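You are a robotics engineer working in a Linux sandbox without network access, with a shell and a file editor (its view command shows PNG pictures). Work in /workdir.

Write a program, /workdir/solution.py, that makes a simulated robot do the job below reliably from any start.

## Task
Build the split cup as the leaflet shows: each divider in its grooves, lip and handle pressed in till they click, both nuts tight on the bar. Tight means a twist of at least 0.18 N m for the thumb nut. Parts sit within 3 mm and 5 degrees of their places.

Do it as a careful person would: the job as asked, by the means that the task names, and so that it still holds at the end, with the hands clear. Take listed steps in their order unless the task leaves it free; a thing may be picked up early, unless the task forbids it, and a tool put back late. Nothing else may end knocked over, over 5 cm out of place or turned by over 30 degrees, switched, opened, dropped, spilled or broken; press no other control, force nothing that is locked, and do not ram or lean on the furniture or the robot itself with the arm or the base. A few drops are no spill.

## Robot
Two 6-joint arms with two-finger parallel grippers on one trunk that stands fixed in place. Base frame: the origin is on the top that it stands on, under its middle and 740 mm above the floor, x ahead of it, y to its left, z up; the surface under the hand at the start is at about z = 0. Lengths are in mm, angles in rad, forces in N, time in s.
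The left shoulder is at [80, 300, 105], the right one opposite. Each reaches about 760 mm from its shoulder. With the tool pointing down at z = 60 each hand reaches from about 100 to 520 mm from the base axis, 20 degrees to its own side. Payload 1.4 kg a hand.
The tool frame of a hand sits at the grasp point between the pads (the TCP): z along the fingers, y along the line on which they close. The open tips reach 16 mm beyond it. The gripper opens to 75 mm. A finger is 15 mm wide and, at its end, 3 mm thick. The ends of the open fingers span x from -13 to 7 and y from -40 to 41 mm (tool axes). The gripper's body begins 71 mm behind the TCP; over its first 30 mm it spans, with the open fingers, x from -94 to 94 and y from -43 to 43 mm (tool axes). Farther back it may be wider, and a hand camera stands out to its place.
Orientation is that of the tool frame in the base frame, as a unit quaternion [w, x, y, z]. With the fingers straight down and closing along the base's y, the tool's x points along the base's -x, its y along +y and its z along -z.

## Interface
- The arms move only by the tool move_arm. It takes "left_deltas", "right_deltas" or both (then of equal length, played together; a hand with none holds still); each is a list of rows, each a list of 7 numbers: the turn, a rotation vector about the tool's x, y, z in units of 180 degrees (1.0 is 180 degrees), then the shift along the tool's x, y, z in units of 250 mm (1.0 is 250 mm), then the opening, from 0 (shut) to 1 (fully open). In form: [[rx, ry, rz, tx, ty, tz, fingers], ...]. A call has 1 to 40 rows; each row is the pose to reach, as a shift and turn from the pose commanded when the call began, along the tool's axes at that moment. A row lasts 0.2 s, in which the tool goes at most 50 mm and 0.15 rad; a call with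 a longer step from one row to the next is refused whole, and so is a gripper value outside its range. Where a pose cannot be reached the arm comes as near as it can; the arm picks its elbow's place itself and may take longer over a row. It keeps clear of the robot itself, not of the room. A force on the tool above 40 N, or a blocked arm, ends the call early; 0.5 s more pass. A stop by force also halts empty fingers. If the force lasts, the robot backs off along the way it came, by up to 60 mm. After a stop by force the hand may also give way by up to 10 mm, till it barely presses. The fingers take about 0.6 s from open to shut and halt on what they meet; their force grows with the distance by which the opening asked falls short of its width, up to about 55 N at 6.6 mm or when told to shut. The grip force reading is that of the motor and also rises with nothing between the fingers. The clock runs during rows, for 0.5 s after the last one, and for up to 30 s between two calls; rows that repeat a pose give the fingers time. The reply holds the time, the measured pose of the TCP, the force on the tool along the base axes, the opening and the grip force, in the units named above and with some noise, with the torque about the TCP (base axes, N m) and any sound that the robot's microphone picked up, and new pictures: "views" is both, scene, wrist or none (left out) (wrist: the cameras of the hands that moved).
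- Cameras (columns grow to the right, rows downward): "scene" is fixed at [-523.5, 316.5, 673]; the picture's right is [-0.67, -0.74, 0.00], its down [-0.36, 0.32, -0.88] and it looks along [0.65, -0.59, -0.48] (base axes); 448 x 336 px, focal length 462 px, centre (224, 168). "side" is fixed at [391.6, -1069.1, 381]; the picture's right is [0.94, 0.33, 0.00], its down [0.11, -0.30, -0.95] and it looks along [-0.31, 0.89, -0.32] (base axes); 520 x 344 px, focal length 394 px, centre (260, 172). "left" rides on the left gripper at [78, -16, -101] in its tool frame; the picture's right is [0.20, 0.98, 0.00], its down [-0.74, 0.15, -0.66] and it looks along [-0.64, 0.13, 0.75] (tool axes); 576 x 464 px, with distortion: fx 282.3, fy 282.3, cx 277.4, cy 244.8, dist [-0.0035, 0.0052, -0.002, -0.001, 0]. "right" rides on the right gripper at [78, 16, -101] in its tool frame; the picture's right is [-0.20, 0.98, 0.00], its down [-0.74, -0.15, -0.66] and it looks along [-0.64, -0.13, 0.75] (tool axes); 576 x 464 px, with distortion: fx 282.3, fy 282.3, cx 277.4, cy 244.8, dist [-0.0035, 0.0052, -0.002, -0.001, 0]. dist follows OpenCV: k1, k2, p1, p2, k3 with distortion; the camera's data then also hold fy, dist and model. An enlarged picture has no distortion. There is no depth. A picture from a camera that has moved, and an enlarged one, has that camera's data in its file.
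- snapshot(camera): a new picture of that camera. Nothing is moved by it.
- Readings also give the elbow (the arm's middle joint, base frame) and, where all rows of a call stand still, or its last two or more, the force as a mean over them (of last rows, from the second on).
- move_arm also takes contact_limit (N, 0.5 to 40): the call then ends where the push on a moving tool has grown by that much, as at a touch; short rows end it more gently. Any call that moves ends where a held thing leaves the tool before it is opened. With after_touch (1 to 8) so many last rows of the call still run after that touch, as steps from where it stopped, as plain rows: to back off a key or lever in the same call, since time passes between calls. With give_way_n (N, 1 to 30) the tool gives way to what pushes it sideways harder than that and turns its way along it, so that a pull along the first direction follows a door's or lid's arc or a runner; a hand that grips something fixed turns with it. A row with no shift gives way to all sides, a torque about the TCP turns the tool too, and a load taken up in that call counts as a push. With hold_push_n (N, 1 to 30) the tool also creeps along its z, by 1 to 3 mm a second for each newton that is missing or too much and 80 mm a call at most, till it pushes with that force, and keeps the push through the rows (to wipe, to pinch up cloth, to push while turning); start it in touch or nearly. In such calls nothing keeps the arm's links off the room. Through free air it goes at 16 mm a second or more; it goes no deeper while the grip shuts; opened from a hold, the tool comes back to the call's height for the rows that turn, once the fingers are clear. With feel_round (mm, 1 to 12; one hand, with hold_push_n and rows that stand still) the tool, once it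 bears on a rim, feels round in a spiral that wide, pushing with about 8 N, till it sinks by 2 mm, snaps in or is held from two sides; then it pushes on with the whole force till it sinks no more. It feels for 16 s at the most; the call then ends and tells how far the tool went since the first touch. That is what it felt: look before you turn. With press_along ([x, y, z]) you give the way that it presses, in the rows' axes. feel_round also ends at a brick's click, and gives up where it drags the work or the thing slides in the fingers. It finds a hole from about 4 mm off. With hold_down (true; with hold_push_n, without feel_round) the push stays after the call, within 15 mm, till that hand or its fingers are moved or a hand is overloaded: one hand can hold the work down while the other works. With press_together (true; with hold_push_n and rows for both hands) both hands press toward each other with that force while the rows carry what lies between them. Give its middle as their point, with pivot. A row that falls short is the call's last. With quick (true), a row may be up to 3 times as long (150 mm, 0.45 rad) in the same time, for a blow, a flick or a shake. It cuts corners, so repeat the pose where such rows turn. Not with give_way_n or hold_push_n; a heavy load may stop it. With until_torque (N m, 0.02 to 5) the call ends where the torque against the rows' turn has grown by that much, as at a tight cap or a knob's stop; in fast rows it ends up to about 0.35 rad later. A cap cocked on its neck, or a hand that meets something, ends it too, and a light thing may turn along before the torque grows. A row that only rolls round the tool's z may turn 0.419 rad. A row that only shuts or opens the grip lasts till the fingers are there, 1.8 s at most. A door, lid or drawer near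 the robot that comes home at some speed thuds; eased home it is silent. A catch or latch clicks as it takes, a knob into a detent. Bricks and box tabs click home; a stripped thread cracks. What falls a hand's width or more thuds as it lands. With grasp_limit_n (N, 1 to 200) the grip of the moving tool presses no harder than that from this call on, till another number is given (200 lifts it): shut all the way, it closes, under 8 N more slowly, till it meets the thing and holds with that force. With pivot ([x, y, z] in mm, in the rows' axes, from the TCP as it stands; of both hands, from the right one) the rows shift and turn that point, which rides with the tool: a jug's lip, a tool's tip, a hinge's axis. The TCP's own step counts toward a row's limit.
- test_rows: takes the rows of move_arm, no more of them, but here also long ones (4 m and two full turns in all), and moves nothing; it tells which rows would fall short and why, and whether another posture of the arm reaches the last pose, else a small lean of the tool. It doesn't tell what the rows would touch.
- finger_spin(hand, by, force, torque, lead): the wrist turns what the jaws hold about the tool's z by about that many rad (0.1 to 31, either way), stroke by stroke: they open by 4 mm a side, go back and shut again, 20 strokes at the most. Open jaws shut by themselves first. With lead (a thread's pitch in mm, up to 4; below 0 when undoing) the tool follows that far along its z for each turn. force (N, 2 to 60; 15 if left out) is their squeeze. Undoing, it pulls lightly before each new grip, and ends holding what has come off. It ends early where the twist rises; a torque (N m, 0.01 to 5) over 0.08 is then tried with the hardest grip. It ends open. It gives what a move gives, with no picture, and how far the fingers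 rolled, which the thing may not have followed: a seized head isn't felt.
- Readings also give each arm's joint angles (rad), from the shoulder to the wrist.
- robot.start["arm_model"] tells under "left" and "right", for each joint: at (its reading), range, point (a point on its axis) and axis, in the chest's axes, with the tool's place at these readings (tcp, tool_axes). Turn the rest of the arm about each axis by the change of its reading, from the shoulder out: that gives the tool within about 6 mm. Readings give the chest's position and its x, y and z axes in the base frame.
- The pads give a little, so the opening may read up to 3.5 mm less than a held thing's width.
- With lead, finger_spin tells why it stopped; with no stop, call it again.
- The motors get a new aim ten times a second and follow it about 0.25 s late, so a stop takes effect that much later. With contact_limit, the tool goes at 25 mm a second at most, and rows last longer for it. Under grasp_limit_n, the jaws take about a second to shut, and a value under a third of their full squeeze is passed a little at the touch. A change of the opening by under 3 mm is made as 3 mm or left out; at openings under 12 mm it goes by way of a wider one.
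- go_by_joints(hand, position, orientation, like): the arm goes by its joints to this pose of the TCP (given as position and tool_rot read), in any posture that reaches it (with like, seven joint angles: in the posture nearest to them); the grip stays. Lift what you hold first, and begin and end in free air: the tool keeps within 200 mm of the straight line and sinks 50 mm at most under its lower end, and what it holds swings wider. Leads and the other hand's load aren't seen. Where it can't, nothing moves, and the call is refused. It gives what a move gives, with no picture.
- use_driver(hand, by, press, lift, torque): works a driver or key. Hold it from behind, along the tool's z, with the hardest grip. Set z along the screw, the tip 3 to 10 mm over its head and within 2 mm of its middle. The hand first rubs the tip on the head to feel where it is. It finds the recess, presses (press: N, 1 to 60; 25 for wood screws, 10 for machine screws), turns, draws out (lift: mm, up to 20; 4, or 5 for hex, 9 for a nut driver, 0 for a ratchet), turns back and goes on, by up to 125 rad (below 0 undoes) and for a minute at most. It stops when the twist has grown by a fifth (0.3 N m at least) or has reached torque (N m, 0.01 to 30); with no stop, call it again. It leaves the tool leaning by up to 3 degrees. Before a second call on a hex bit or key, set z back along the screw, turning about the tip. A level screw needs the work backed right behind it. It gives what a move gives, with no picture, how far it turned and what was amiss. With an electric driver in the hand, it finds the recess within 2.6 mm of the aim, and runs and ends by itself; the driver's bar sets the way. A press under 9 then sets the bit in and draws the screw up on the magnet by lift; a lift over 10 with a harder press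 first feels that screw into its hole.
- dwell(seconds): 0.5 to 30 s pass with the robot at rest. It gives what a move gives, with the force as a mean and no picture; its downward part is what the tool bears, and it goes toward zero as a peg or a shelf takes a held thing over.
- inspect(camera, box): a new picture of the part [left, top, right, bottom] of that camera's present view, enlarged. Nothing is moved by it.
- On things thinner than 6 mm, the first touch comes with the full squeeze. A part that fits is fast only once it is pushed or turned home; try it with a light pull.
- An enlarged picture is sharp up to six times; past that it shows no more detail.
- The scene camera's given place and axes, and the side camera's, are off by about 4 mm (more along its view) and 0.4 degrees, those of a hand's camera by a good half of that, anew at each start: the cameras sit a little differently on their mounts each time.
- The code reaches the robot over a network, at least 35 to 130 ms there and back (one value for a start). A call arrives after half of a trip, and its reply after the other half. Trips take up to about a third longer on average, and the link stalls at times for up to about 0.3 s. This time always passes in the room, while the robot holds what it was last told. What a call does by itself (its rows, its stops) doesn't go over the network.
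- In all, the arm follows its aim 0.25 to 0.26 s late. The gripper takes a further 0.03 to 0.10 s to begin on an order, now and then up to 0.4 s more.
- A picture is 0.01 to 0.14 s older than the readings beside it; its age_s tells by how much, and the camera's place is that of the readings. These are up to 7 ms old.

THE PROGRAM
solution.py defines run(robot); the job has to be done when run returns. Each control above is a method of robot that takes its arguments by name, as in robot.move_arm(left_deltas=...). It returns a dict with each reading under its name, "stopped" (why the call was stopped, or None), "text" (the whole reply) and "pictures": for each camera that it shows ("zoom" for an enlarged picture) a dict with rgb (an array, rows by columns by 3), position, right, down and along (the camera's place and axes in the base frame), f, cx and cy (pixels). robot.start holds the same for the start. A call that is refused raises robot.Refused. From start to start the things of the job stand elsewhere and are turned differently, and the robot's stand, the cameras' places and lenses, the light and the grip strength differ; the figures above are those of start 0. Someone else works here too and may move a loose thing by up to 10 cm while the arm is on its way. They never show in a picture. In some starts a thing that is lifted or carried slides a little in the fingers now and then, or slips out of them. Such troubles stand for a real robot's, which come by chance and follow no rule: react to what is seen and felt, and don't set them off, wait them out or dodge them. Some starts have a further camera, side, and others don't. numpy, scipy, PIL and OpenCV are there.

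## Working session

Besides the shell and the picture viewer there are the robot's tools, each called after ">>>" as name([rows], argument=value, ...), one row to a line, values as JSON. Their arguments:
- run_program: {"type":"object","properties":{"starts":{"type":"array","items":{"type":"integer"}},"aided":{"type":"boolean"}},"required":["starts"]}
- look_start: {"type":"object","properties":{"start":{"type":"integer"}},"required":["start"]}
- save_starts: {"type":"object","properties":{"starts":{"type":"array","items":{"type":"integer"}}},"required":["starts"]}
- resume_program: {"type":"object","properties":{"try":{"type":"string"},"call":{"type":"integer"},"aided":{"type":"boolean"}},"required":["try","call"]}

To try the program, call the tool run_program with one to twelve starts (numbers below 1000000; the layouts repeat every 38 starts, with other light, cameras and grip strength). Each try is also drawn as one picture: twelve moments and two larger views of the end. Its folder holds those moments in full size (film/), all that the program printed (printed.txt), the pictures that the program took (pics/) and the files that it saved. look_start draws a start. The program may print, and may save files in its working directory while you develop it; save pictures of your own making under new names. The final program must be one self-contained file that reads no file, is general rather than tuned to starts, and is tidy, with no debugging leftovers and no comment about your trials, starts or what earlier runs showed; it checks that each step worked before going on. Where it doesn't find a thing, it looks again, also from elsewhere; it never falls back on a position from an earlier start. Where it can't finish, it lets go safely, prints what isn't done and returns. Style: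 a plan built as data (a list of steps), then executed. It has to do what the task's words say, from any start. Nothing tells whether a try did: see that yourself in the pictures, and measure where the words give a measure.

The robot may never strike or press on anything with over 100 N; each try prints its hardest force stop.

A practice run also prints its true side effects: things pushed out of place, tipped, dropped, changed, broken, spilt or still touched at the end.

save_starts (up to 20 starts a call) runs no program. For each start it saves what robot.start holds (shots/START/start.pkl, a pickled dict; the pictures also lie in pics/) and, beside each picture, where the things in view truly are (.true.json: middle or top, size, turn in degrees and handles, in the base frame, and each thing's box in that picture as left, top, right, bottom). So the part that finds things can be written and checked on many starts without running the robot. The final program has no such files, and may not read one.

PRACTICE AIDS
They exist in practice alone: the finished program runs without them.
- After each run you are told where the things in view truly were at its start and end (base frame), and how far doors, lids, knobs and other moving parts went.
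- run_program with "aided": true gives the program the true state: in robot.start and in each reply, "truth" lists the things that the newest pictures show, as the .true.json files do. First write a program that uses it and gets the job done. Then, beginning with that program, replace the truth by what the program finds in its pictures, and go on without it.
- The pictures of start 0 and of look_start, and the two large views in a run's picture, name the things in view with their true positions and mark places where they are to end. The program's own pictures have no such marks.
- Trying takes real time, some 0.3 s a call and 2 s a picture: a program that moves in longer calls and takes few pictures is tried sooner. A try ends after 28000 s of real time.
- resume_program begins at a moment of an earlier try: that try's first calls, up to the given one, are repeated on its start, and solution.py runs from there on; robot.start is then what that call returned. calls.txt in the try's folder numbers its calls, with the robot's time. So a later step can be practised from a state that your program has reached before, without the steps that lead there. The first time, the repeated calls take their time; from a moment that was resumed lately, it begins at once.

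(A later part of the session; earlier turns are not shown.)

```bash
cd /workdir && sed -n 521,1000p solution.py
```

```text
    def showing(self, shape, place, blockers=()):
        chosen = shape.seen_from(apply(inverse(place), self.camera[:3, 3]))
        return chosen[self.unblocked(apply(place, shape.points[chosen]), blockers)]

    def drawn(self, shape, place, chosen, picture):
        """Those of the chosen edge points that fall in the picture, their pixels and normals."""
        seen = inverse(self.camera) @ place
        chosen = chosen[picture.holds(apply(seen, shape.points[chosen]))]
        pixels = picture.project(apply(seen, shape.points[chosen]))
        along = unit(picture.project(apply(seen, shape.points[chosen] + 0.1 * shape.directions[chosen])) - pixels)
        return chosen, pixels, along[:, ::-1] * [-1, 1]

    def ground_point(self, pixel, height):
        ray = self.camera[:3, :3] @ self.pictures[0].ray(pixel)
        return self.camera[:3, 3] + ray * (height - self.camera[2, 3]) / min(ray[2], -0.05)

    def slide_onto_edges(self, shape, place, reach, blockers=()):
        """The shape moved sideways in the first picture, by up to reach (mm), to where most edges agree."""
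        picture = self.pictures[0]
        _, pixels, normals = self.drawn(shape, place, self.showing(shape, place, blockers), picture)
        if len(pixels) < 12:
            return Match(place)
        self.maps = self.maps or edge_maps(picture.slopes, 2 * picture.grain)
        distance = np.linalg.norm(apply(place, shape.middle) - self.camera[:3, 3])
        span = int(reach * picture.focal[0] / distance) + 1
        scores, directions = np.zeros((2 * span + 1, 2 * span + 1)), direction_index(normals)
        for direction in np.unique(directions):
            padded = np.pad(self.maps[direction], span)
            for u, v in pixels[directions == direction].round().astype(int):
                scores += padded[v:v + 2 * span + 1, u:u + 2 * span + 1]
        shift = np.array(np.unravel_index(scores.argmax(), scores.shape))[::-1] - span
        move = (picture.ray(pixels.mean(0) + shift) - picture.ray(pixels.mean(0))) * distance
        return Match(pose(self.camera[:3, :3] @ move) @ place, scores.max() / len(pixels), len(pixels))

    def fit(self, shape, start, slack, blockers=(), reaches=(2, 1, 0.5), expected=None):
        """Pull a shape onto the edges near it.

        The slack tells how far it may lie from where it is expected: three shifts (mm) and three
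        turns about its middle (degrees), in its own axes.
        """
        middle = pose(shape.middle)
        place, expected = start @ middle, (start if expected is None else expected) @ middle
        stiffness = np.diag(np.r_[slack[:3], np.radians(slack[3:])] ** -2.0)
        visible = self.showing(shape, start, blockers)
        for reach in reaches:
            pairs = [self.paired(shape, place @ inverse(middle), visible, picture, reach) for picture in self.pictures]
            points, planes, found, pixel_size = (np.concatenate(column) for column in zip(*pairs))
            if found.sum() < 8:
                return Match(start)
            points, scale = points - shape.middle, np.maximum(0.5 * reach, 0.5 * pixel_size)
            for _ in range(5):
                seen = inverse(self.camera) @ place
                misses, normals = (apply(seen, points) * planes).sum(1), planes @ seen[:3, :3]
                jacobian = np.c_[normals, np.cross(points, normals)]
                weighted = jacobian.T * (0.2 * found / (scale + misses ** 2 / scale) ** 2)
                pull = stiffness @ twist_of(inverse(place) @ expected) - weighted @ misses
                place = place @ nudge(np.linalg.solve(stiffness + weighted @ jacobian, pull))
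        agreeing = found * np.exp(-(misses / np.maximum(0.6, pixel_size)) ** 2)
        return Match(place @ inverse(middle), agreeing.mean(), len(found))

    def paired(self, shape, place, visible, picture, reach):
        """Edge points, each with the plane through the camera in which its edge was seen."""
        chosen, pixels, normals = self.drawn(shape, place, visible, picture)
        if not len(chosen):
            return np.zeros((0, 3)), np.zeros((0, 3)), np.zeros(0, bool), np.zeros(0)
        points = apply(inverse(self.camera) @ place, shape.points[chosen])
        pixel_size = points[:, 2] / picture.focal[0]
        offsets, found = picture.nearest_edges(pixels, normals, max(1.2, reach / pixel_size.mean()))
        flat = points[:, :2] / points[:, 2:] + normals * offsets[:, None] / picture.focal
        return shape.points[chosen], unit(np.c_[normals, -(normals * flat).sum(1)]), found, pixel_size

    def locate(self, shape, expected, slack, blockers=(), reach=6, tries=4):
        """The best of several fits from places round the expected one."""
        chance = np.random.default_rng(0)
        spread = np.r_[slack[:3], np.radians(slack[3:])]
        middle = pose(shape.middle)
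        starts = [expected]
        for attempt in range(tries):
            varied = expected @ middle @ nudge(chance.normal(size=6) * spread * min(attempt, 0.7)) @ inverse(middle)
            starts.append(self.slide_onto_edges(shape, varied, reach, blockers).place if reach else varied)
        best = best_of(self.fit(shape, start, slack, blockers, (2.5, 1.5, 1, 0.5), expected) for start in starts)
        return self.fit(shape, best.place, slack, blockers, (1, 0.5, 0.3), expected)

    def from_above(self, grid, height):
        """The picture laid onto a level plane, and where on that plane it shows anything."""
        points = np.dstack([*grid, np.full_like(grid[0], height)])
        seen = apply(inverse(self.camera), points)
        valid = self.pictures[0].holds(seen)
        valid[valid] = self.unblocked(points[valid])
        valid = cv2.erode(valid.astype(np.uint8), np.ones((5, 5), np.uint8))
        return sample(self.pictures[0].tones, self.pictures[0].project(seen)), valid

    def search(self, shape, rest, centre, radius, headings, step=2.0):
        """Yields places of a shape that rests, turned to any of the headings, near the centre; the likeliest first."""
        level = shape.seen_from(apply(inverse(rest), (3, 2, 3000)))
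        level = level[np.abs(shape.directions[level] @ rest[2, :3]) < 0.3]
        level = level[np.linspace(0, len(level) - 1, min(len(level), 160)).astype(int)]
        points, directions = apply(rest, shape.points[level]), shape.directions[level] @ rest[:3, :3].T
        layers = np.round(points[:, 2] / 3) * 3
        span, border = int(radius / step), int(np.linalg.norm(points[:, :2], axis=1).max() / step) + 2
        ticks = np.arange(-span - border, span + border + 1) * step
        grid, maps = np.meshgrid(centre[0] + ticks, centre[1] + ticks), {}
        for height in np.unique(layers):
            tones, valid = self.from_above(grid, height)
            # An edge counts for less amid many others.
            maps[height] = [edges - 0.6 * cv2.GaussianBlur(edges, (0, 0), 7)
                            for edges in edge_maps(slope_tensor(tones) * valid[..., None], 3 * self.pictures[0].grain)]
        best, best_heading = np.zeros((2, 2 * span + 1, 2 * span + 1), np.float32)
        for heading in headings:
            cells = (apply(turned(z=heading), points)[:, :2] / step).round().astype(int) + border
            scores = np.zeros_like(best)
            for (u, v), height, index in zip(cells, layers, direction_index(apply(turned(z=heading + 90), directions))):
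                scores += maps[height][index][v:v + 2 * span + 1, u:u + 2 * span + 1]
            best_heading[scores > best] = heading
            best = np.maximum(best, scores)
        while best.max() > 0.1 * len(points):
            v, u = np.unravel_index(best.argmax(), best.shape)
            place = shifted(centre[0] + (u - span) * step, centre[1] + (v - span) * step) @ turned(z=best_heading[v, u])
            yield Match(place @ rest, best[v, u] / len(points))
            cv2.circle(best, (int(u), int(v)), 7, 0, -1)


def hue_mask(rgb, low, high, saturation):
    """Pixels with a hue (degrees) in the range and at least that saturation (0 to 1)."""
    hsv = cv2.cvtColor(cv2.GaussianBlur(rgb, (0, 0), 1).astype(np.float32) / 255, cv2.COLOR_RGB2HSV)
    return ((hsv[..., 0] > low) & (hsv[..., 0] < high) & (hsv[..., 1] > saturation)).astype(np.uint8)


# ---------------------------------------------------------------- where the hand truly is


class Calibration:
    """How the true hand differs from its readings, learnt from sightings of things that stand still.

    Its world has the table's top at z = 0 and otherwise follows the base frame.
    """

    # Joint offsets, sag per N m, shift and tilt of the arm's foot, shift and tilt of the hand.
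    SPREAD = np.r_[np.radians([0.01, 2.5, 2.5, 2.5, 2.5, 2.5]), np.radians([0.001, 0.2, 0.2, 0.5, 0.5, 0.001]),
                   0.01, 0.01, 8, np.radians([1.5, 1.5, 0.01]), 1, 1, 1, np.radians([0.3, 0.3, 0.3])]

    def __init__(self, chain):
        self.chain = chain
        self.mount = CAMERA_MOUNT
        self.errors = np.zeros(len(self.SPREAD))
        self.spots = {}
        self.sightings = []

    def hand(self, joints, errors=None):
        errors = (self.errors if errors is None else errors) * self.SPREAD
        true_joints = joints + errors[:6] + errors[6:12] * self.chain.weight_torques(joints)
        foot = pose(self.chain.foot)
        return foot @ nudge(errors[12:18]) @ inverse(foot) @ self.chain.tool(true_joints) @ nudge(errors[18:])

    def posed(self, view):
        view.hand = self.hand(view.joints)
        view.camera = view.hand @ self.mount
        return view

    def place(self, name):
        return self.upright(self.spots[name])

    @staticmethod
    def upright(spot):
        return shifted(spot[0], spot[1]) @ turned(z=spot[2])

    def learn_mount(self, view, best_so_far=0.0):
        """Find the camera's place on the hand from the outline of the fingers. Tells how well it fits."""
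        own = View(view.pictures, view.joints, view.opening, np.eye(4), CAMERA_MOUNT, own_fingers_hide=False)
        match = own.locate(finger_outline(view.opening), np.eye(4), (4, 3, 4, 0.25, 0.25, 0.25), reach=8, tries=8)
        if match.quality > best_so_far:
            self.mount = inverse(match.place) @ CAMERA_MOUNT
        return max(match.quality, best_so_far)

    def forget(self, name):
        """A thing has been moved. Its sightings so far still tell of the arm, but not of its place."""
        former = (name, len(self.spots))
        self.spots[former] = self.spots.pop(name)
        self.sightings = [(former if seen == name else seen, *rest) for seen, *rest in self.sightings]

    def learn(self, name, shape, view, place):
        self.spots.setdefault(name, np.r_[place[:2, 3], heading_of(place)])
        middle = pose(shape.middle)
        self.sightings.append((name, view.joints, inverse(view.camera) @ place @ middle, middle))
        names, joints, seen, middles = zip(*self.sightings)
        which = [list(self.spots).index(name) for name in names]
        joints, seen, count = np.array(joints), self.mount @ np.array(seen), len(self.errors)

        def misfit(values):
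            found = self.hand(joints, values[:count]) @ seen
            known = np.array([self.upright(spot) for spot in values[count:].reshape(-1, 3)])[which] @ middles
            turns = Rotation.from_matrix(found[:, :3, :3] @ known[:, :3, :3].transpose(0, 2, 1)).as_rotvec()
            gaps = np.c_[(found - known)[:, :3, 3] / 0.6, np.degrees(turns) / 0.25]
            gaps *= (1 + (gaps ** 2).sum(1, keepdims=True) / 16) ** -0.3
            return np.r_[gaps.ravel(), values[:count]]

        guess = np.r_[self.errors, np.ravel(list(self.spots.values()))]
        values = least_squares(misfit, guess, max_nfev=25, ftol=1e-4).x
        self.errors = values[:count]
        self.spots = dict(zip(self.spots, values[count:].reshape(-1, 3)))


# ---------------------------------------------------------------- moving and looking

FULL_OPENING = 75.0
JOINT_LAG = np.array([0.003, 0.003, 0.0045, 0.005, 0.004, 0.004])
JOINT_STIFFNESS = np.array([80.0, 80.0, 80.0, 10.0, 10.0, 10.0])


class Trouble(Exception):
    """Something did not go as it should."""


class HeldUp(Trouble):
    """The hand or its load met something on the way down."""


class Arm:
    """The right arm. Poses are true ones, in the calibration's world."""

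    def __init__(self, robot):
        self.robot = robot
        self.chain = Chain(robot.start)
        self.calibration = Calibration(self.chain)
        self.lens = Picture(robot.start["pictures"]["right"])
        self.sounds = []
        self.note(robot.start)
        self.goal = self.joints
        self.lead = np.zeros(6)
        self.asked_opening = FULL_OPENING
        self.adrift = True

    def note(self, reply):
        w, x, y, z = reply["right_tool_rot"]
        rough = np.array(reply["right_joint angles"])[MOVING_JOINTS]
        fine = self.chain.solve(pose(reply["right_position"], Rotation.from_quat([x, y, z, w]).as_matrix()), rough)
        self.joints = rough if fine is None else fine
        self.opening = reply["right_opening"]
        self.sounds.append(reply.get("heard") or "")

    def heard(self, *words):
        return any(word in sound for word in words for sound in self.sounds)

    @property
    def pose(self):
        return self.calibration.hand(self.joints)

    @property
    def goal_pose(self):
        return self.calibration.hand(self.goal)

    def joints_for(self, target, pivot=(0, 0, TIP), near=None):
        """Joints for a pose, or None. Where the wrist can't bend that far, the tool leans about the pivot."""
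        joints = self.chain.solve(target, self.chain.posture_for(target) if near is None else near,
                                  self.calibration.hand, pivot, self.chain.high[WRIST_PITCH] - 1.1 * LIMIT_MARGIN)
        return joints if self.chain.allows(joints) else None

    def reachable_joints(self, target, pivot=(0, 0, TIP), near=None):
        joints = self.joints_for(target, pivot, near)
        if joints is None:
            raise Trouble("a place is out of the arm's reach")
        return joints

    def command(self, control, **arguments):
        try:
            reply = getattr(self.robot, control)(**arguments)
            self.note(reply)
            fault = reply["stopped"] or ("out of reach" in reply["text"] and "the arm fell short of a place")
        except self.robot.Refused as refusal:
            fault = f"a move was refused: {refusal}"
        if fault:
            self.goal, self.lead, self.adrift = self.joints, np.zeros(6), True
            raise Trouble(fault)

    def anchor(self):
        """Give the arm its present goal outright, so that later rows start from a known pose."""
        target = self.chain.tool(self.goal)
        x, y, z, w = Rotation.from_matrix(target[:3, :3]).as_quat().tolist()
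        self.command("go_by_joints", hand="right", position=target[:3, 3].tolist(), orientation=[w, x, y, z],
                     like=np.insert(self.goal, 2, 0).tolist())
        self.lead, self.adrift = np.zeros(6), False

    def play(self, goals, opening=None, leads=None):
        """Run through joint goals, a row each, leading each joint by its lag."""
        self.asked_opening = self.asked_opening if opening is None else opening
        goals = list(zip(goals, [None] * len(goals) if leads is None else leads))
        while goals:
            origin, rows = inverse(self.chain.tool(self.goal + self.lead)), []
            while goals and len(rows) < 40 and (not rows or np.linalg.norm(rows[-1][:3]) < 0.85):
                goal, lead = goals.pop(0)
                led = np.clip(self.lead + 1.5 * (goal - self.goal), np.minimum(-JOINT_LAG, 0.9 * self.lead),
                              np.maximum(JOINT_LAG, 0.9 * self.lead)) if lead is None else lead
                self.goal, self.lead = goal, np.clip(goal + led, self.chain.low + 0.004, self.chain.high - 0.004) - goal
                twist = twist_of(origin @ self.chain.tool(self.goal + self.lead))
                rows.append(np.r_[twist[3:] / np.pi, twist[:3] / 250, self.asked_opening / FULL_OPENING].tolist())
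            self.command("move_arm", right_deltas=rows)

    def line_to(self, target, pivot=(0, 0, TIP), step=20.0):
        """Joint goals that take the pivot straight to where it is at the target."""
        goals = [self.goal]
        here, there = self.calibration.hand(goals[0]) @ pose(pivot), target @ pose(pivot)
        gap = gap_between(here, there)
        count = int(max(np.linalg.norm(gap[:3]) / step, np.linalg.norm(gap[3:]) / 0.1)) + 1
        for k in range(1, count + 1):
            place = between(here, there, k / count) @ inverse(pose(pivot))
            goals.append(self.reachable_joints(place, pivot, goals[-1]))
        return goals[1:]

    def glide(self, target, pivot=(0, 0, TIP), step=20.0):
        self.play(self.line_to(target, pivot, step))

    def lower(self, target, pivot=(0, 0, TIP), stage=12.0, give=5.0):
        """Glide down in short stages (mm), and stop where the hand is held up by more than the give."""
        goals = self.line_to(target, pivot, stage / 3)
        for first in range(0, len(goals), 3):
            self.play(goals[first:first + 3])
            if (apply(self.pose, pivot) - apply(self.goal_pose, pivot))[2] > give:
                raise HeldUp("the hand met something on its way down")

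    def swing_to(self, joints, opening=None):
        """Turn all joints evenly to new angles, easing in and out."""
        change = np.abs(joints - self.goal)
        count = int((change[0] + change[4] + change[5] + 1.5 * change[1:4].max()) / 0.1) + 2
        speeds = np.minimum(np.minimum(np.arange(1, count + 1), np.arange(count, 0, -1)), 3)
        shares = np.cumsum(speeds) / speeds.sum()
        self.play(self.goal + shares[:, None] * (joints - self.goal), opening)

    def settle(self, target, points, tolerance, tries=8):
        """Work against the joints' friction till the points (tool axes) are over their places. Tells the miss."""
        points = np.atleast_2d(points)
        goal = self.reachable_joints(target, points.mean(0), self.goal)
        wanted = apply(self.calibration.hand(goal), points)
        if np.abs(goal - self.goal).max() > 0.008:
            self.glide(target, points.mean(0), 5)
        self.goal, self.lead = goal, self.goal + self.lead - goal
        for attempt in range(tries + 1):
            miss = np.linalg.norm((wanted - apply(self.pose, points)) * [1, 1, 0.4], axis=1).max()
            if miss < tolerance or attempt == tries:
                return miss
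            self.play([goal], leads=[np.clip(self.lead + 0.8 * (goal - self.joints), -0.025, 0.025)])

    def bear_down(self, force, point):
        """Wind up the joints so that the point (tool axes) presses straight down with that force (N)."""
        nudged = self.calibration.hand(self.goal + 1e-3 * np.eye(6)) @ [*point, 1]
        levers = apply(self.goal_pose, point)[2] - nudged[:, 2]
        lead = levers * force / JOINT_STIFFNESS
        count = int(np.abs(lead - self.lead).max() / 0.012) + 2
        self.play([self.goal] * count, leads=np.linspace(self.lead, lead, count + 1)[1:])

    def set_opening(self, opening):
        self.play([self.goal] * 3, opening, [self.lead] * 3)

    def come_to_rest(self):
        self.set_opening(self.asked_opening)

    def blank_view(self):
        return self.calibration.posed(View([], self.joints, self.opening))

    def look(self, *subjects):
        """A view with a close picture of each set of points, or else with the camera's whole picture."""
        view = self.blank_view()
        for points in subjects:
            pixels = self.lens.project(apply(inverse(view.camera), points))
            low, high = (pixels.min(0) - 14).clip(0, self.lens.size), (pixels.max(0) + 14).clip(0, self.lens.size)
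            half = self.lens.size * np.clip(((high - low) / self.lens.size).max(), 0.2, 1) / 2
            middle = ((low + high) / 2).clip(half, self.lens.size - half)
            frame = np.r_[middle - half, middle + half].round().astype(int).tolist()
            view.pictures.append(Picture(self.robot.inspect(camera="right", box=frame)["pictures"]["zoom"]))
        if not subjects:
            view.pictures.append(Picture(self.robot.snapshot(camera="right")["pictures"]["right"]))
        return view


# ---------------------------------------------------------------- getting one's bearings

SURVEY_HEIGHT = 175.0
SURVEY_RINGS = ((205, 0), (170, 90), (320, 0))  # reach, and the camera's heading off the arm's own
SURVEY_BEARINGS = (-70, -42, -14, 14, 42, 70)
TEAL = (160, 215, 0.3)


def teal_patch(view):
    """The width (pixels) of the broadest teal patch in a view, and the spot on the table under it."""
    mask = cv2.morphologyEx(hue_mask(view.pictures[0].rgb, *TEAL), cv2.MORPH_OPEN, np.ones((5, 5), np.uint8))
    mask = cv2.morphologyEx(mask, cv2.MORPH_CLOSE, np.ones((15, 15), np.uint8))
    depth = cv2.distanceTransform(np.pad(mask, 1), cv2.DIST_L2, 5)[1:-1, 1:-1]
    v, u = np.unravel_index(depth.argmax(), depth.shape)
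    return 2 * depth.max(), view.ground_point((u, v), 62) * [1, 1, 0]


def first_sight_of_cup(view):
    """The cup in a view whose camera may still be centimetres and degrees off."""
    spot = teal_patch(view)[1]
    ray = unit(spot + [0, 0, 62] - view.camera[:3, 3])
    guesses = [view.slide_onto_edges(CUP, pose(spot + ray * depth) @ turned(z=heading), 20)
               for heading in range(0, 180, 10) for depth in (-20, -7, 7, 20)]
    rough = best_of(view.fit(CUP, guess.place @ turned(z=flip), (20, 20, 20, 5, 5, 10), reaches=(6, 4, 3, 2, 1))
                    for guess in sorted(guesses, key=lambda match: -match.quality)[:8] for flip in (0, 180))
    return best_of(view.locate(CUP, rough.place @ turned(z=flip), (5, 5, 5, 2.5, 2.5, 2.5), tries=8)
                   for flip in (0, 180))


def lookout(arm, bearing, reach, turn, height=SURVEY_HEIGHT):
    return pointing_down(arm.chain.around(bearing, reach, height), bearing + turn)


def look_round(arm, reach, turn, height=SURVEY_HEIGHT):
    views = []
    for bearing in SURVEY_BEARINGS:
        arm.swing_to(arm.reachable_joints(lookout(arm, bearing, reach, turn, height)), min(3, arm.asked_opening))
        arm.come_to_rest()
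        views.append(arm.look())
    return views


def survey(arm):
    """Learn how the camera sits on the hand, and look round the table from above."""
    arm.calibration = Calibration(arm.chain)
    arm.glide(shifted(z=max(5.0, 160 - arm.pose[2, 3])) @ arm.pose)
    arm.anchor()
    quality = 0.0
    for bearing in SURVEY_BEARINGS:
        arm.swing_to(arm.reachable_joints(lookout(arm, bearing, *SURVEY_RINGS[0])), FULL_OPENING)
        arm.come_to_rest()
        quality = arm.calibration.learn_mount(arm.look(apply(arm.pose, finger_outline(FULL_OPENING).points)), quality)
        if quality > 0.9:
            break
    if quality < 0.6:
        raise Trouble("the hand's camera doesn't show the fingers")
    return look_round(arm, *SURVEY_RINGS[0])


def calibrate(arm, views):
    """Find the cup, and look at it from several sides to learn the arm's errors."""
    calibration = arm.calibration
    for view in sorted(views, key=lambda view: -teal_patch(view)[0])[:3]:
        match = first_sight_of_cup(view)
        if match.quality > 0.5:
            calibration.learn("cup", CUP, view, match.place)
            break
    else:
        raise Trouble("the cup isn't to be seen")
    for turn, back, height, pitch, roll in ((75, 10, 165, 0, 0), (50, 10, 165, 0, -18), (0, 10, 170, -18, 0),
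                                            (0, 20, 150, 0, 18), (-55, 0, 160, 12, 0), (-100, 10, 165, 0, 0)):
        centre = calibration.place("cup")[:3, 3]
        heading = turned(z=arm.chain.bearing(centre) + turn)
        target = pose(centre + [0, 0, RIM]) @ heading @ turned(roll, pitch) @ shifted(-back, 0, height - RIM) @ DOWN
        arm.swing_to(arm.reachable_joints(target))
        arm.come_to_rest()
        view = arm.look(apply(calibration.place("cup"), CUP.points))
        match = view.locate(CUP, calibration.place("cup"), (4, 4, 4, 2, 2, 2), reach=20, tries=6)
        if match.quality > 0.5:
            calibration.learn("cup", CUP, view, match.place)
    if len(calibration.sightings) < 6:
        raise Trouble("the cup didn't stay in sight")
    for view in views:
        calibration.posed(view)


# ---------------------------------------------------------------- the parts, and how each is handled


@dataclass(eq=False)
class Kind:
    """A kind of part. Poses and points are in the part's own axes."""
    name: str
    shape: Shape
    turns: tuple       # turns about its z (degrees) that leave it looking the same
    holds: list        # poses in which the hand may take it
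    width: float       # of what lies between the fingers
    opening: float     # of the fingers while they come and go
    feet: list         # points that go in first
    travel: float      # from the first touch down to its seat
    entry: float       # how far past the first touch it is sure to be started
    play: tuple        # how far it may lie from where it is thought to rest (mm, degrees)

    @property
    def started(self):
        return self.travel - self.entry
```

```bash
cd /workdir && sed -n 1001,1420p solution.py
```

```text
@dataclass(eq=False)
class Seat:
    """A place for a part: a pose in the axes of a fixture or of the table."""
    holder: str
    rest: np.ndarray


@dataclass(eq=False)
class Part:
    """A part, and its pose in the axes of what holds it: a fixture, the table or the hand."""
    kind: Kind
    holder: str
    rest: np.ndarray
    source: Seat = None         # where it was taken from
    gripped: np.ndarray = None  # its pose in the hand when it was taken, or last slid
    failed_holds: tuple = ()    # poses in which the hand didn't get hold of it
    touching: str = None        # what it still or already touches, while the hand holds it
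    stuck: bool = False         # it was let go on its way in, and may have sunk since
    missing: bool = False       # it has left the place where it was last seen
    fitted: bool = False


def pinch(y, z, lean=0):
    """The hand closing along x with its tips at (0, y, z), leaning toward its camera (degrees)."""
    return shifted(0, y, z) @ turned(x=lean) @ pointing_down((0, 0, TIP), 90)


def divider_kind(name, shape):
    end = shape.corners[:, 1].max()
    return Kind(f"{name} divider", shape, (0, 180), [pinch(-7, 50)], 2.3, 14, [(0, end, 0), (0, -end, 0)],
                RIM - FLOOR, 5, (1, 2, 1, 0.7, 1.5, 0.7))


WIDE_DIVIDER, MEDIUM_DIVIDER = divider_kind("wide", WIDE), divider_kind("medium", MEDIUM)
NARROW_DIVIDER = divider_kind("narrow", NARROW)
DIVIDERS = (WIDE_DIVIDER, MEDIUM_DIVIDER, MEDIUM_DIVIDER, NARROW_DIVIDER, NARROW_DIVIDER)
POURING_LIP = Kind("lip", LIP, (0,),
                   [pinch(-6, 22, 15), *(turned(z=180) @ pinch(-1, 23, lean) for lean in (-8, -15, -22))],
                   40.5, 52, [(10, 0, 0), (-10, 0, 0)], 21, 5, (1, 1, 1, 2, 1, 1))
CUP_HANDLE = Kind("handle", HANDLE, (0,), [pinch(21, 17, lean) for lean in (12, 22)],
                  15.3, 27, [(4, 0, 0), (-4, 0, 0)], 25, 5, (1, 1, 1, 2, 1, 1))
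CLAMP_BAR = Kind("bar", BAR, (0, 180),
                 [pinch(y, z, lean) for z, lean in ((1.5, 0), (1.5, 15), (3, -15), (2.5, 30), (5, -30))
                  for y in (-9, 6, -24, 20, -38, 33, 46, -52, 58)],
                 21.7, 33, [(0, STUD_X, 0), (0, -STUD_X, 0)], STUD_TOP - POST_TOP, 5, (3, 3, 1.5, 0.7, 0.7, 3))
THUMB_NUT = Kind("nut", NUT, tuple(range(0, 360, 30)), [pinch(-3, 1.5)], 28.1, 39, [(0, 0, 0)],
                 STUD_TOP - POST_TOP - BAR_HEIGHT, -1.2, (3, 3, 1.5, 0.7, 0.7, 8))
FIXTURES = {"cup": CUP, "rack": RACK, "stand": STAND}
FIXTURE_SEARCHES = {"cup": (CUP, range(0, 360, 3)), "rack": (FULL_RACK, range(0, 180, 3)),
                    "stand": (FULL_STAND, range(0, 360, 4))}


# ---------------------------------------------------------------- knowing what stands where

CARRY_HEIGHT = 140.0
SEEN = 0.6                   # share of a thing's edges that must show
ROOMY, NO_ROOM = 5.0, 100.0  # costs of a hold


def slid_in_fingers(view, kind, expected, blockers):
    """The best match for a part that may have slid and swung between the pads."""
    slack, best = (0.2, 8, 12, 8, 1, 8 if kind is THUMB_NUT else 0.15), Match(expected)
    for swing in np.radians([0, -15, 15, -30, 30, -45, 45]):
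        guess = swung(expected, apply(view.hand, (0, 0, TIP)), swing * expected[:3, 0])
        rough = max((view.fit(kind.shape, guess @ shifted(0, y, z), slack, blockers, (4, 2.5, 1.5, 1, 0.5), guess)
                     for y in (-8, 0, 8) for z in (7, 0, -7, -14, -21)), key=Match.evidence)
        best = max(best, view.fit(kind.shape, rough.place, slack, blockers, (1, 0.5, 0.3), guess), key=Match.evidence)
        if best.quality > 0.75:
            break
    return best


class Bench:
    """The fixtures and parts found so far, each where it was last seen."""

    def __init__(self, arm):
        self.arm = arm
        self.views, self.last_round = [], []
        self.frames = {"table": np.eye(4)}
        self.parts = []
        self.moved = set()

    def frame(self, holder):
        return self.arm.pose if holder == "hand" else self.frames[holder]

    def place(self, part):
        return self.frame(part.holder) @ part.rest

    def hand_over(self, part, holder, place=None):
        part.rest, part.holder = inverse(self.frame(holder)) @ (self.place(part) if place is None else place), holder

    @property
    def held(self):
        return next((part for part in self.parts if part.holder == "hand"), None)

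    def things(self, without=None):
        names = [name for name in FIXTURES if name in self.frames and name != without]
        parts = [part for part in self.parts if part is not without and not part.missing]
        return [*((FIXTURES[name], self.frames[name]) for name in names),
                *((part.kind.shape, self.place(part)) for part in parts)]

    # ---- getting about

    def lowest_point(self):
        """The lowest point of the hand or of what it holds, in the tool's axes."""
        return self.held.rest[:3, 3] if self.held else np.array([0, 0, TIP])

    def aloft(self, target):
        """A pose straight over the target, from which the hand and its load pass over everything."""
        points = np.array([(0, 0, TIP), *(apply(self.held.rest, self.held.kind.shape.corners) if self.held else ())])
        return shifted(z=max(0.0, CARRY_HEIGHT - apply(target, points)[:, 2].min())) @ target

    def rise(self):
        self.arm.glide(self.aloft(self.arm.goal_pose), self.lowest_point(), 12)
        if self.arm.adrift:
            self.arm.anchor()

    def travel(self, target, opening=None):
        """Go up, across and down to a pose."""
        self.rise()
        self.arm.swing_to(self.arm.reachable_joints(self.aloft(target), self.lowest_point()), opening)
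        self.arm.lower(target, self.lowest_point())

    # ---- looking

    def sight_fixture(self, view, name, learn=False):
        calibration, shape = self.arm.calibration, FIXTURES[name]
        match = view.locate(shape, calibration.place(name), (2, 2, 2, 0.6, 0.6, 0.6), self.things(name))
        if match.quality < 0.45:
            self.moved.add(name)
            raise Trouble(f"the {name} isn't where it was")
        seen = inverse(view.camera) @ match.place
        if learn:
            calibration.learn(name, shape, view, match.place)
        self.frames[name] = calibration.posed(view).camera @ seen

    def sight_resting(self, view, part):
        """Whether the view shows the part about where it was thought to rest."""
        kind, expected, shifts = part.kind, self.place(part), [np.eye(4)]
        play = (0.7, 1, 2, 1.5, 0.7, kind.play[5]) if part.holder == "cup" else kind.play
        if part.holder == "table" and kind is CLAMP_BAR:  # Pushed along its length, it looks much the same.
            shifts = [shifted(y=push) for push in range(-48, 49, 8)]
        if part.stuck:
            play, shifts = (1, 2, 3, 5, 2, 2), [shifted(z=-drop) for drop in np.arange(0, kind.travel, 4)]
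        match = max((view.locate(kind.shape, expected @ shift, play, self.things(part), 5) for shift in shifts),
                    key=Match.evidence)
        seen = match.quality > SEEN and np.linalg.norm((match.place - expected)[:2, 3]) < 12
        if seen:
            self.hand_over(part, part.holder, match.place)
        return seen

    def sight_held(self, view, part):
        """Whether the view shows the part between the fingers, where it may have slid."""
        shape, expected, blockers = part.kind.shape, self.arm.pose @ part.gripped, self.things(part)
        match = view.locate(shape, expected, (0.5, 0.7, 0.7, 0.7, 1.5, 0.3), blockers, reach=0, tries=1)
        slid = slid_in_fingers(view, part.kind, expected, blockers)
        strayed = np.linalg.norm(apply(match.place, shape.middle) - apply(expected, shape.middle)) > 1.5
        if slid.quality > max(match.quality + (-0.02 if strayed else 0.06), SEEN):
            match, part.gripped = slid, inverse(self.arm.pose) @ slid.place
        if match.quality > SEEN:
            self.hand_over(part, "hand", match.place)
        return match.quality > SEEN

    def keep(self, views):
        self.views, self.last_round = self.views + views, views
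        return views

    def look_over(self, place, turn):
        """A whole picture from high over a place, along its x axis turned by that much (degrees) or the other way."""
        chain = self.arm.chain
        bearing = chain.bearing(place[:3, 3])
        heading = bearing + (heading_of(place) + turn - bearing + 90) % 180 - 90
        spot = place[:3, 3] - apply(turned(z=heading), (30, 0, 0))
        spot = chain.around(chain.bearing(spot), np.clip(chain.reach(spot), 145, 430), SURVEY_HEIGHT)
        self.travel(self.aloft(pointing_down(spot, heading)), 0 if self.held else 3)
        self.arm.come_to_rest()
        self.views.append(self.arm.look())
        return self.views[-1]

    def likely_places(self, name, shape, headings, views, centre=None):
        """The two free places on the table, within reach, where the views most likely show a shape."""
        def possible(guess):
            spot = apply(guess.place, [(0, 0, 3)])
            return 85 < self.arm.chain.reach(spot)[0] < 540 and self.room_round(spot, name)[0] > 1

        matches, places = [], []
        for view in views:
            middle, radius = (view.ground_point(view.pictures[0].centre, 0), 330) if centre is None else (centre, 130)
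            for guess in islice(filter(possible, view.search(shape, np.eye(4), middle, radius, headings)), 4):
                match = view.locate(shape, guess.place, (3, 3, 1.5, 0.7, 0.7, headings.step), reach=0, tries=1)
                matches.append(Match(match.place, match.quality * guess.quality))
        for match in sorted(matches, key=lambda match: -match.quality):
            if all(np.linalg.norm((match.place - place)[:2, 3]) > 12 for place in places):
                places.append(match.place)
        return places[:2]

    def find(self, name, shape, headings, last_seen=None):
        """A close view of a shape that rests on the table, and its place. Looks round anew if need be."""
        across = 90 * (np.ptp(shape.corners[:, 0]) > np.ptp(shape.corners[:, 1]))
        views = self.last_round if last_seen is None else [self.look_over(last_seen, across)]
        for ring in (None, *SURVEY_RINGS):
            if ring:
                self.rise()
                height = max(SURVEY_HEIGHT, CARRY_HEIGHT + self.lowest_point()[2])
                views = self.keep(look_round(self.arm, *ring, height))
            for rough in self.likely_places(name, shape, headings, views):
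                sightings = []
                for place in self.likely_places(name, shape, headings, [self.look_over(rough, across)], rough[:3, 3]):
                    view = self.arm.look(apply(place, shape.corners))
                    match = view.locate(shape, place, (3, 3, 2, 0.7, 0.7, headings.step), self.things(name))
                    in_view = match.length / len(shape.seen_from(apply(inverse(place), view.camera[:3, 3])))
                    sightings.append((match.quality * min(1, in_view + 0.15), view, match.place))
                quality, view, place = max(sightings, key=lambda sighting: sighting[0], default=(0, None, None))
                if quality > SEEN:
                    return view, place
        raise Trouble(f"the {name} isn't to be seen")

    def find_fixture(self, name):
        shape, headings = FIXTURE_SEARCHES[name]
        if name in self.frames:
            view, place = self.find(name, FIXTURES[name], headings, self.frames[name])
            self.arm.calibration.forget(name)
            if name == "rack" and place[:3, 0] @ self.frames[name][:3, 0] < 0:
                place = place @ turned(z=180)
        else:
            view, place = self.find(name, shape, headings)
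        seen = inverse(view.camera) @ place
        self.arm.calibration.learn(name, FIXTURES[name], view, place)
        self.frames[name] = self.arm.calibration.posed(view).camera @ seen
        self.moved.discard(name)
        return view

    def find_loose(self, kind, last_seen=None):
        span, step = 360 // len(kind.turns), 2 if len(kind.turns) <= 2 else 10
        return self.find(kind.name, kind.shape, range(0, span, step), last_seen)[1]

    # ---- room for the hand

    def seen_bare(self, spots):
        """Which spots on the table some view shows to be bare."""
        bare = np.zeros(len(spots), bool)
        for view in self.views[-24:]:
            picture, seen = view.pictures[0], apply(inverse(view.camera), spots)
            table = np.median(picture.soft[:picture.size[1] // 2:12, ::12], axis=(0, 1))
            red, green, blue = (sample(picture.soft, picture.project(seen)[None])[0] / table).T
            # Light and shade make the table darker, warmer or cooler, but not greener or pinker.
            plain = (np.abs(red - blue) < 0.2 * green) & (np.abs(red + blue - 2 * green) < 0.05 * green)
            bare |= plain & (green > 0.45) & picture.holds(seen) & view.unblocked(spots)
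        return bare

    def room_round(self, points, without=None):
        return np.min([shape.distance(apply(inverse(place), points)) for shape, place in self.things(without)], axis=0)

    def room_for_hand(self, hand, opening, part):
        solid = hand_shape(opening, with_camera=True)
        robot = [(TRUNK, np.eye(4)), (SHOULDER, pose(self.arm.chain.foot))]
        edges = np.vstack([apply(place, shape.points) for shape, place in self.things(part) + robot])
        return min(solid.distance(apply(inverse(hand), edges)).min(),
                   self.room_round(apply(hand, solid.corners), part).min())

    def crowding(self, hand, part):
        """How much the hand, coming down to a part, is hemmed in by known things and by unknown ones."""
        body = apply(hand, [(x, y, -68) for x in np.linspace(-100, 100, 13) for y in (-50, -30, 0, 30, 50)])
        spots = body * [1, 1, 0]
        unknown = (body[:, 2] < CARRY_HEIGHT) & (self.room_round(spots + [0, 0, 3]) > 12) & ~self.seen_bare(spots)
        room = min(self.room_for_hand(shifted(z=height) @ hand, part.kind.opening, part) for height in (0, 25, 50, 75))
        return unknown.sum() + 3 * max(0, 8 - room) + NO_ROOM * (room < 0)

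    def free_places(self, part):
        """The roomiest places for a part on the table. They lie amid things that stand on it, so not past its edge."""
        chain, shape = self.arm.chain, part.kind.shape
        corners = np.vstack([(0, 0, 0), chain.foot,
                             *(apply(place, other.corners) for other, place in self.things(part))])
        spots = chain.foot + np.array(list(product(range(-200, 520, 10), range(-520, 520, 10), [0])))
        free = (Delaunay(corners[corners[:, 2] < 4, :2]).find_simplex(spots[:, :2]) >= 0) & (chain.reach(spots) > 80)
        free[free] = self.seen_bare(spots[free]) & (self.room_round(spots[free] + [0, 0, 3], part) > 0)
        blocked, outline = KDTree(spots[~free]), shape.points[::12] * [1, 1, 0]
        places = [pose(spot) @ turned(z=heading) for spot in spots[free][::2] for heading in range(0, 360, 15)]
        room = np.array([blocked.query(apply(place, outline))[0].min() for place in places])
        standing = shifted(z=-shape.corners[:, 2].min())
        return [places[index] @ standing for index in np.argsort(-room)[:40] if room[index] > 10]

    def room_to_rise(self, part, shift=(0, 0, 20)):
        """How closely a part, shifted by that much, passes other things when it is lifted straight up."""
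        points = apply(pose(shift) @ self.place(part), part.kind.shape.points[::3])
        return self.room_round(np.vstack([points + [0, 0, z] for z in range(0, 110, 12)]), part).min()

    def way_out(self, part):
        """A shift that lifts a held part just off the table and takes it from under what overhangs it."""
        best = (-np.inf, None)
        for distance, direction in [(0, 0), *product((15, 30, 45, 60), range(0, 360, 30))]:
            shift = apply(turned(z=direction), (distance, 0, 7))
            hands = [pose(shift * share) @ self.arm.pose for share in (0.5, 1)]
            room = min(self.room_to_rise(part, shift),
                       *(self.room_for_hand(hand, round(self.arm.opening), part) for hand in hands))
            if room > best[0] + 1:
                best = room, shift
            if room > 8:
                break
        return best[1]


# ---------------------------------------------------------------- taking stock


def find_cup(bench):
    views = survey(bench.arm)
    calibrate(bench.arm, views)
    bench.keep(views)
    bench.frames["cup"] = bench.arm.calibration.place("cup")


def find_dividers(bench):
    slots = [shifted(x, 0, BOARD_TOP) for x in RACK_SLOTS]
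    view = bench.find_fixture("rack")
    rack, evidence = bench.frames["rack"], np.zeros((5, 5))
    for i, slot in enumerate(slots):
        blockers = [(RACK, rack)] + [(NARROW, rack @ other) for other in slots if other is not slot]
        for j, kind in enumerate(DIVIDERS):
            evidence[i, j] = view.locate(kind.shape, rack @ slot, kind.play, blockers, reach=3).evidence()
    pairs = zip(*linear_sum_assignment(evidence, maximize=True))
    bench.parts += [Part(DIVIDERS[j], "rack", slots[i]) for i, j in pairs]


def find_lip_and_handle(bench):
    bench.find_fixture("stand")
    bench.parts += [Part(POURING_LIP, "stand", LIP_IN_STAND), Part(CUP_HANDLE, "stand", HANDLE_IN_STAND)]


def find_on_table(bench, kind):
    bench.parts.append(Part(kind, "table", bench.find_loose(kind)))


def find_again(bench, part, seat):
    """Look for a part that was moved or has slipped from the fingers."""
    kind, last_seen = part.kind, bench.place(part)
    for guess in (seat, part.source):
        if guess and guess.holder != "table" and np.linalg.norm((bench.place(guess) - last_seen)[:2, 3]) < 25:
            trial = Part(kind, guess.holder, guess.rest)
            hover(bench, trial, choose_hold(bench, trial, seat), 50)
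            if look_at(bench, trial, trial.holder):
                part.holder, part.rest = trial.holder, trial.rest
                return
    part.rest, part.holder = bench.find_loose(kind, last_seen), "table"


# ---------------------------------------------------------------- taking a part


def awkwardness(arm, target):
    """How ill a pose suits the arm: a wrist that is rolled far, or can't bend far enough."""
    joints = arm.joints_for(target)
    if joints is None or abs(joints[5]) > arm.chain.high[5] - 0.06:
        return np.inf
    lean = np.linalg.norm(gap_between(arm.calibration.hand(joints), target)[3:])
    return (joints[5] / 1.6) ** 4 + np.degrees(lean)


def facing(bench, part, seat):
    """Of the turns of a seat that are all the same to the held part, the one that suits the arm best."""
    return min((Seat(seat.holder, seat.rest @ turned(z=turn)) for turn in part.kind.turns),
               key=lambda choice: awkwardness(bench.arm, hand_for(bench, part, choice, 0)))


def cost_of(bench, hand, part):
    """How ill a pose of the hand at a part suits the arm and the room round it."""
    cost = awkwardness(bench.arm, hand)
    return cost if np.isinf(cost) else cost + bench.crowding(hand, part)


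def best_hold(bench, part, seat):
    """The hold that suits best where the part lies and where it is to go, as its cost, the part's turn and itself."""
    choices, turns = [], [turned(z=turn) for turn in part.kind.turns]
    for rank, hold in enumerate(part.kind.holds):
        at_seat = min(cost_of(bench, bench.place(seat) @ turn @ hold, part) for turn in turns)
        for turn in turns:
            hand = bench.place(part) @ turn @ hold
            gaps = [gap_between(hand, failed) for failed in part.failed_holds]
            failures = sum(np.abs(gap / [15, 15, 15, 0.2, 0.2, 0.7]).max() < 1 for gap in gaps)
            choices.append((0.5 * rank + 10 * failures + 0.3 * at_seat + cost_of(bench, hand, part), turn, hold))
    return min(choices, key=lambda choice: choice[0])


def choose_hold(bench, part, seat):
    cost, turn, hold = best_hold(bench, part, seat)
    if cost > NO_ROOM:
        raise Trouble(f"the {part.kind.name} leaves the hand no room")
    part.rest = part.rest @ turn
    return hold


def look_at(bench, part, fixture, learn=False):
    """Bring the places of a part and of the fixture at it up to date. Tells whether the part was seen."""
    subjects = [apply(bench.place(part), part.kind.shape.points)]
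    if fixture in FIXTURES:
        subjects.append(apply(bench.frames[fixture], FIXTURES[fixture].points))
    view = bench.arm.look(*subjects)
    wide = replace(view, pictures=view.pictures[::-1])
    if part.holder == "hand" and not bench.sight_held(view, part):
        return False
    if fixture in FIXTURES:
        bench.sight_fixture(wide, fixture, learn)
    return part.holder == "hand" or bench.sight_resting(bench.arm.calibration.posed(view), part)


def hover(bench, part, hold, clearance):
    """Bring the open fingers over a part, that far above its top. Tells how far they are above their hold."""
    height = part.kind.shape.corners[:, 2].max() - apply(hold, (0, 0, TIP))[2] + clearance
    bench.travel(shifted(z=height) @ bench.place(part) @ hold, part.kind.opening)
    bench.arm.come_to_rest()
    return height


def check_resting(bench, part, learn=False):
    part.missing = not look_at(bench, part, part.holder, learn)
    if part.missing:
        raise Trouble(f"the {part.kind.name} isn't where it was")
```

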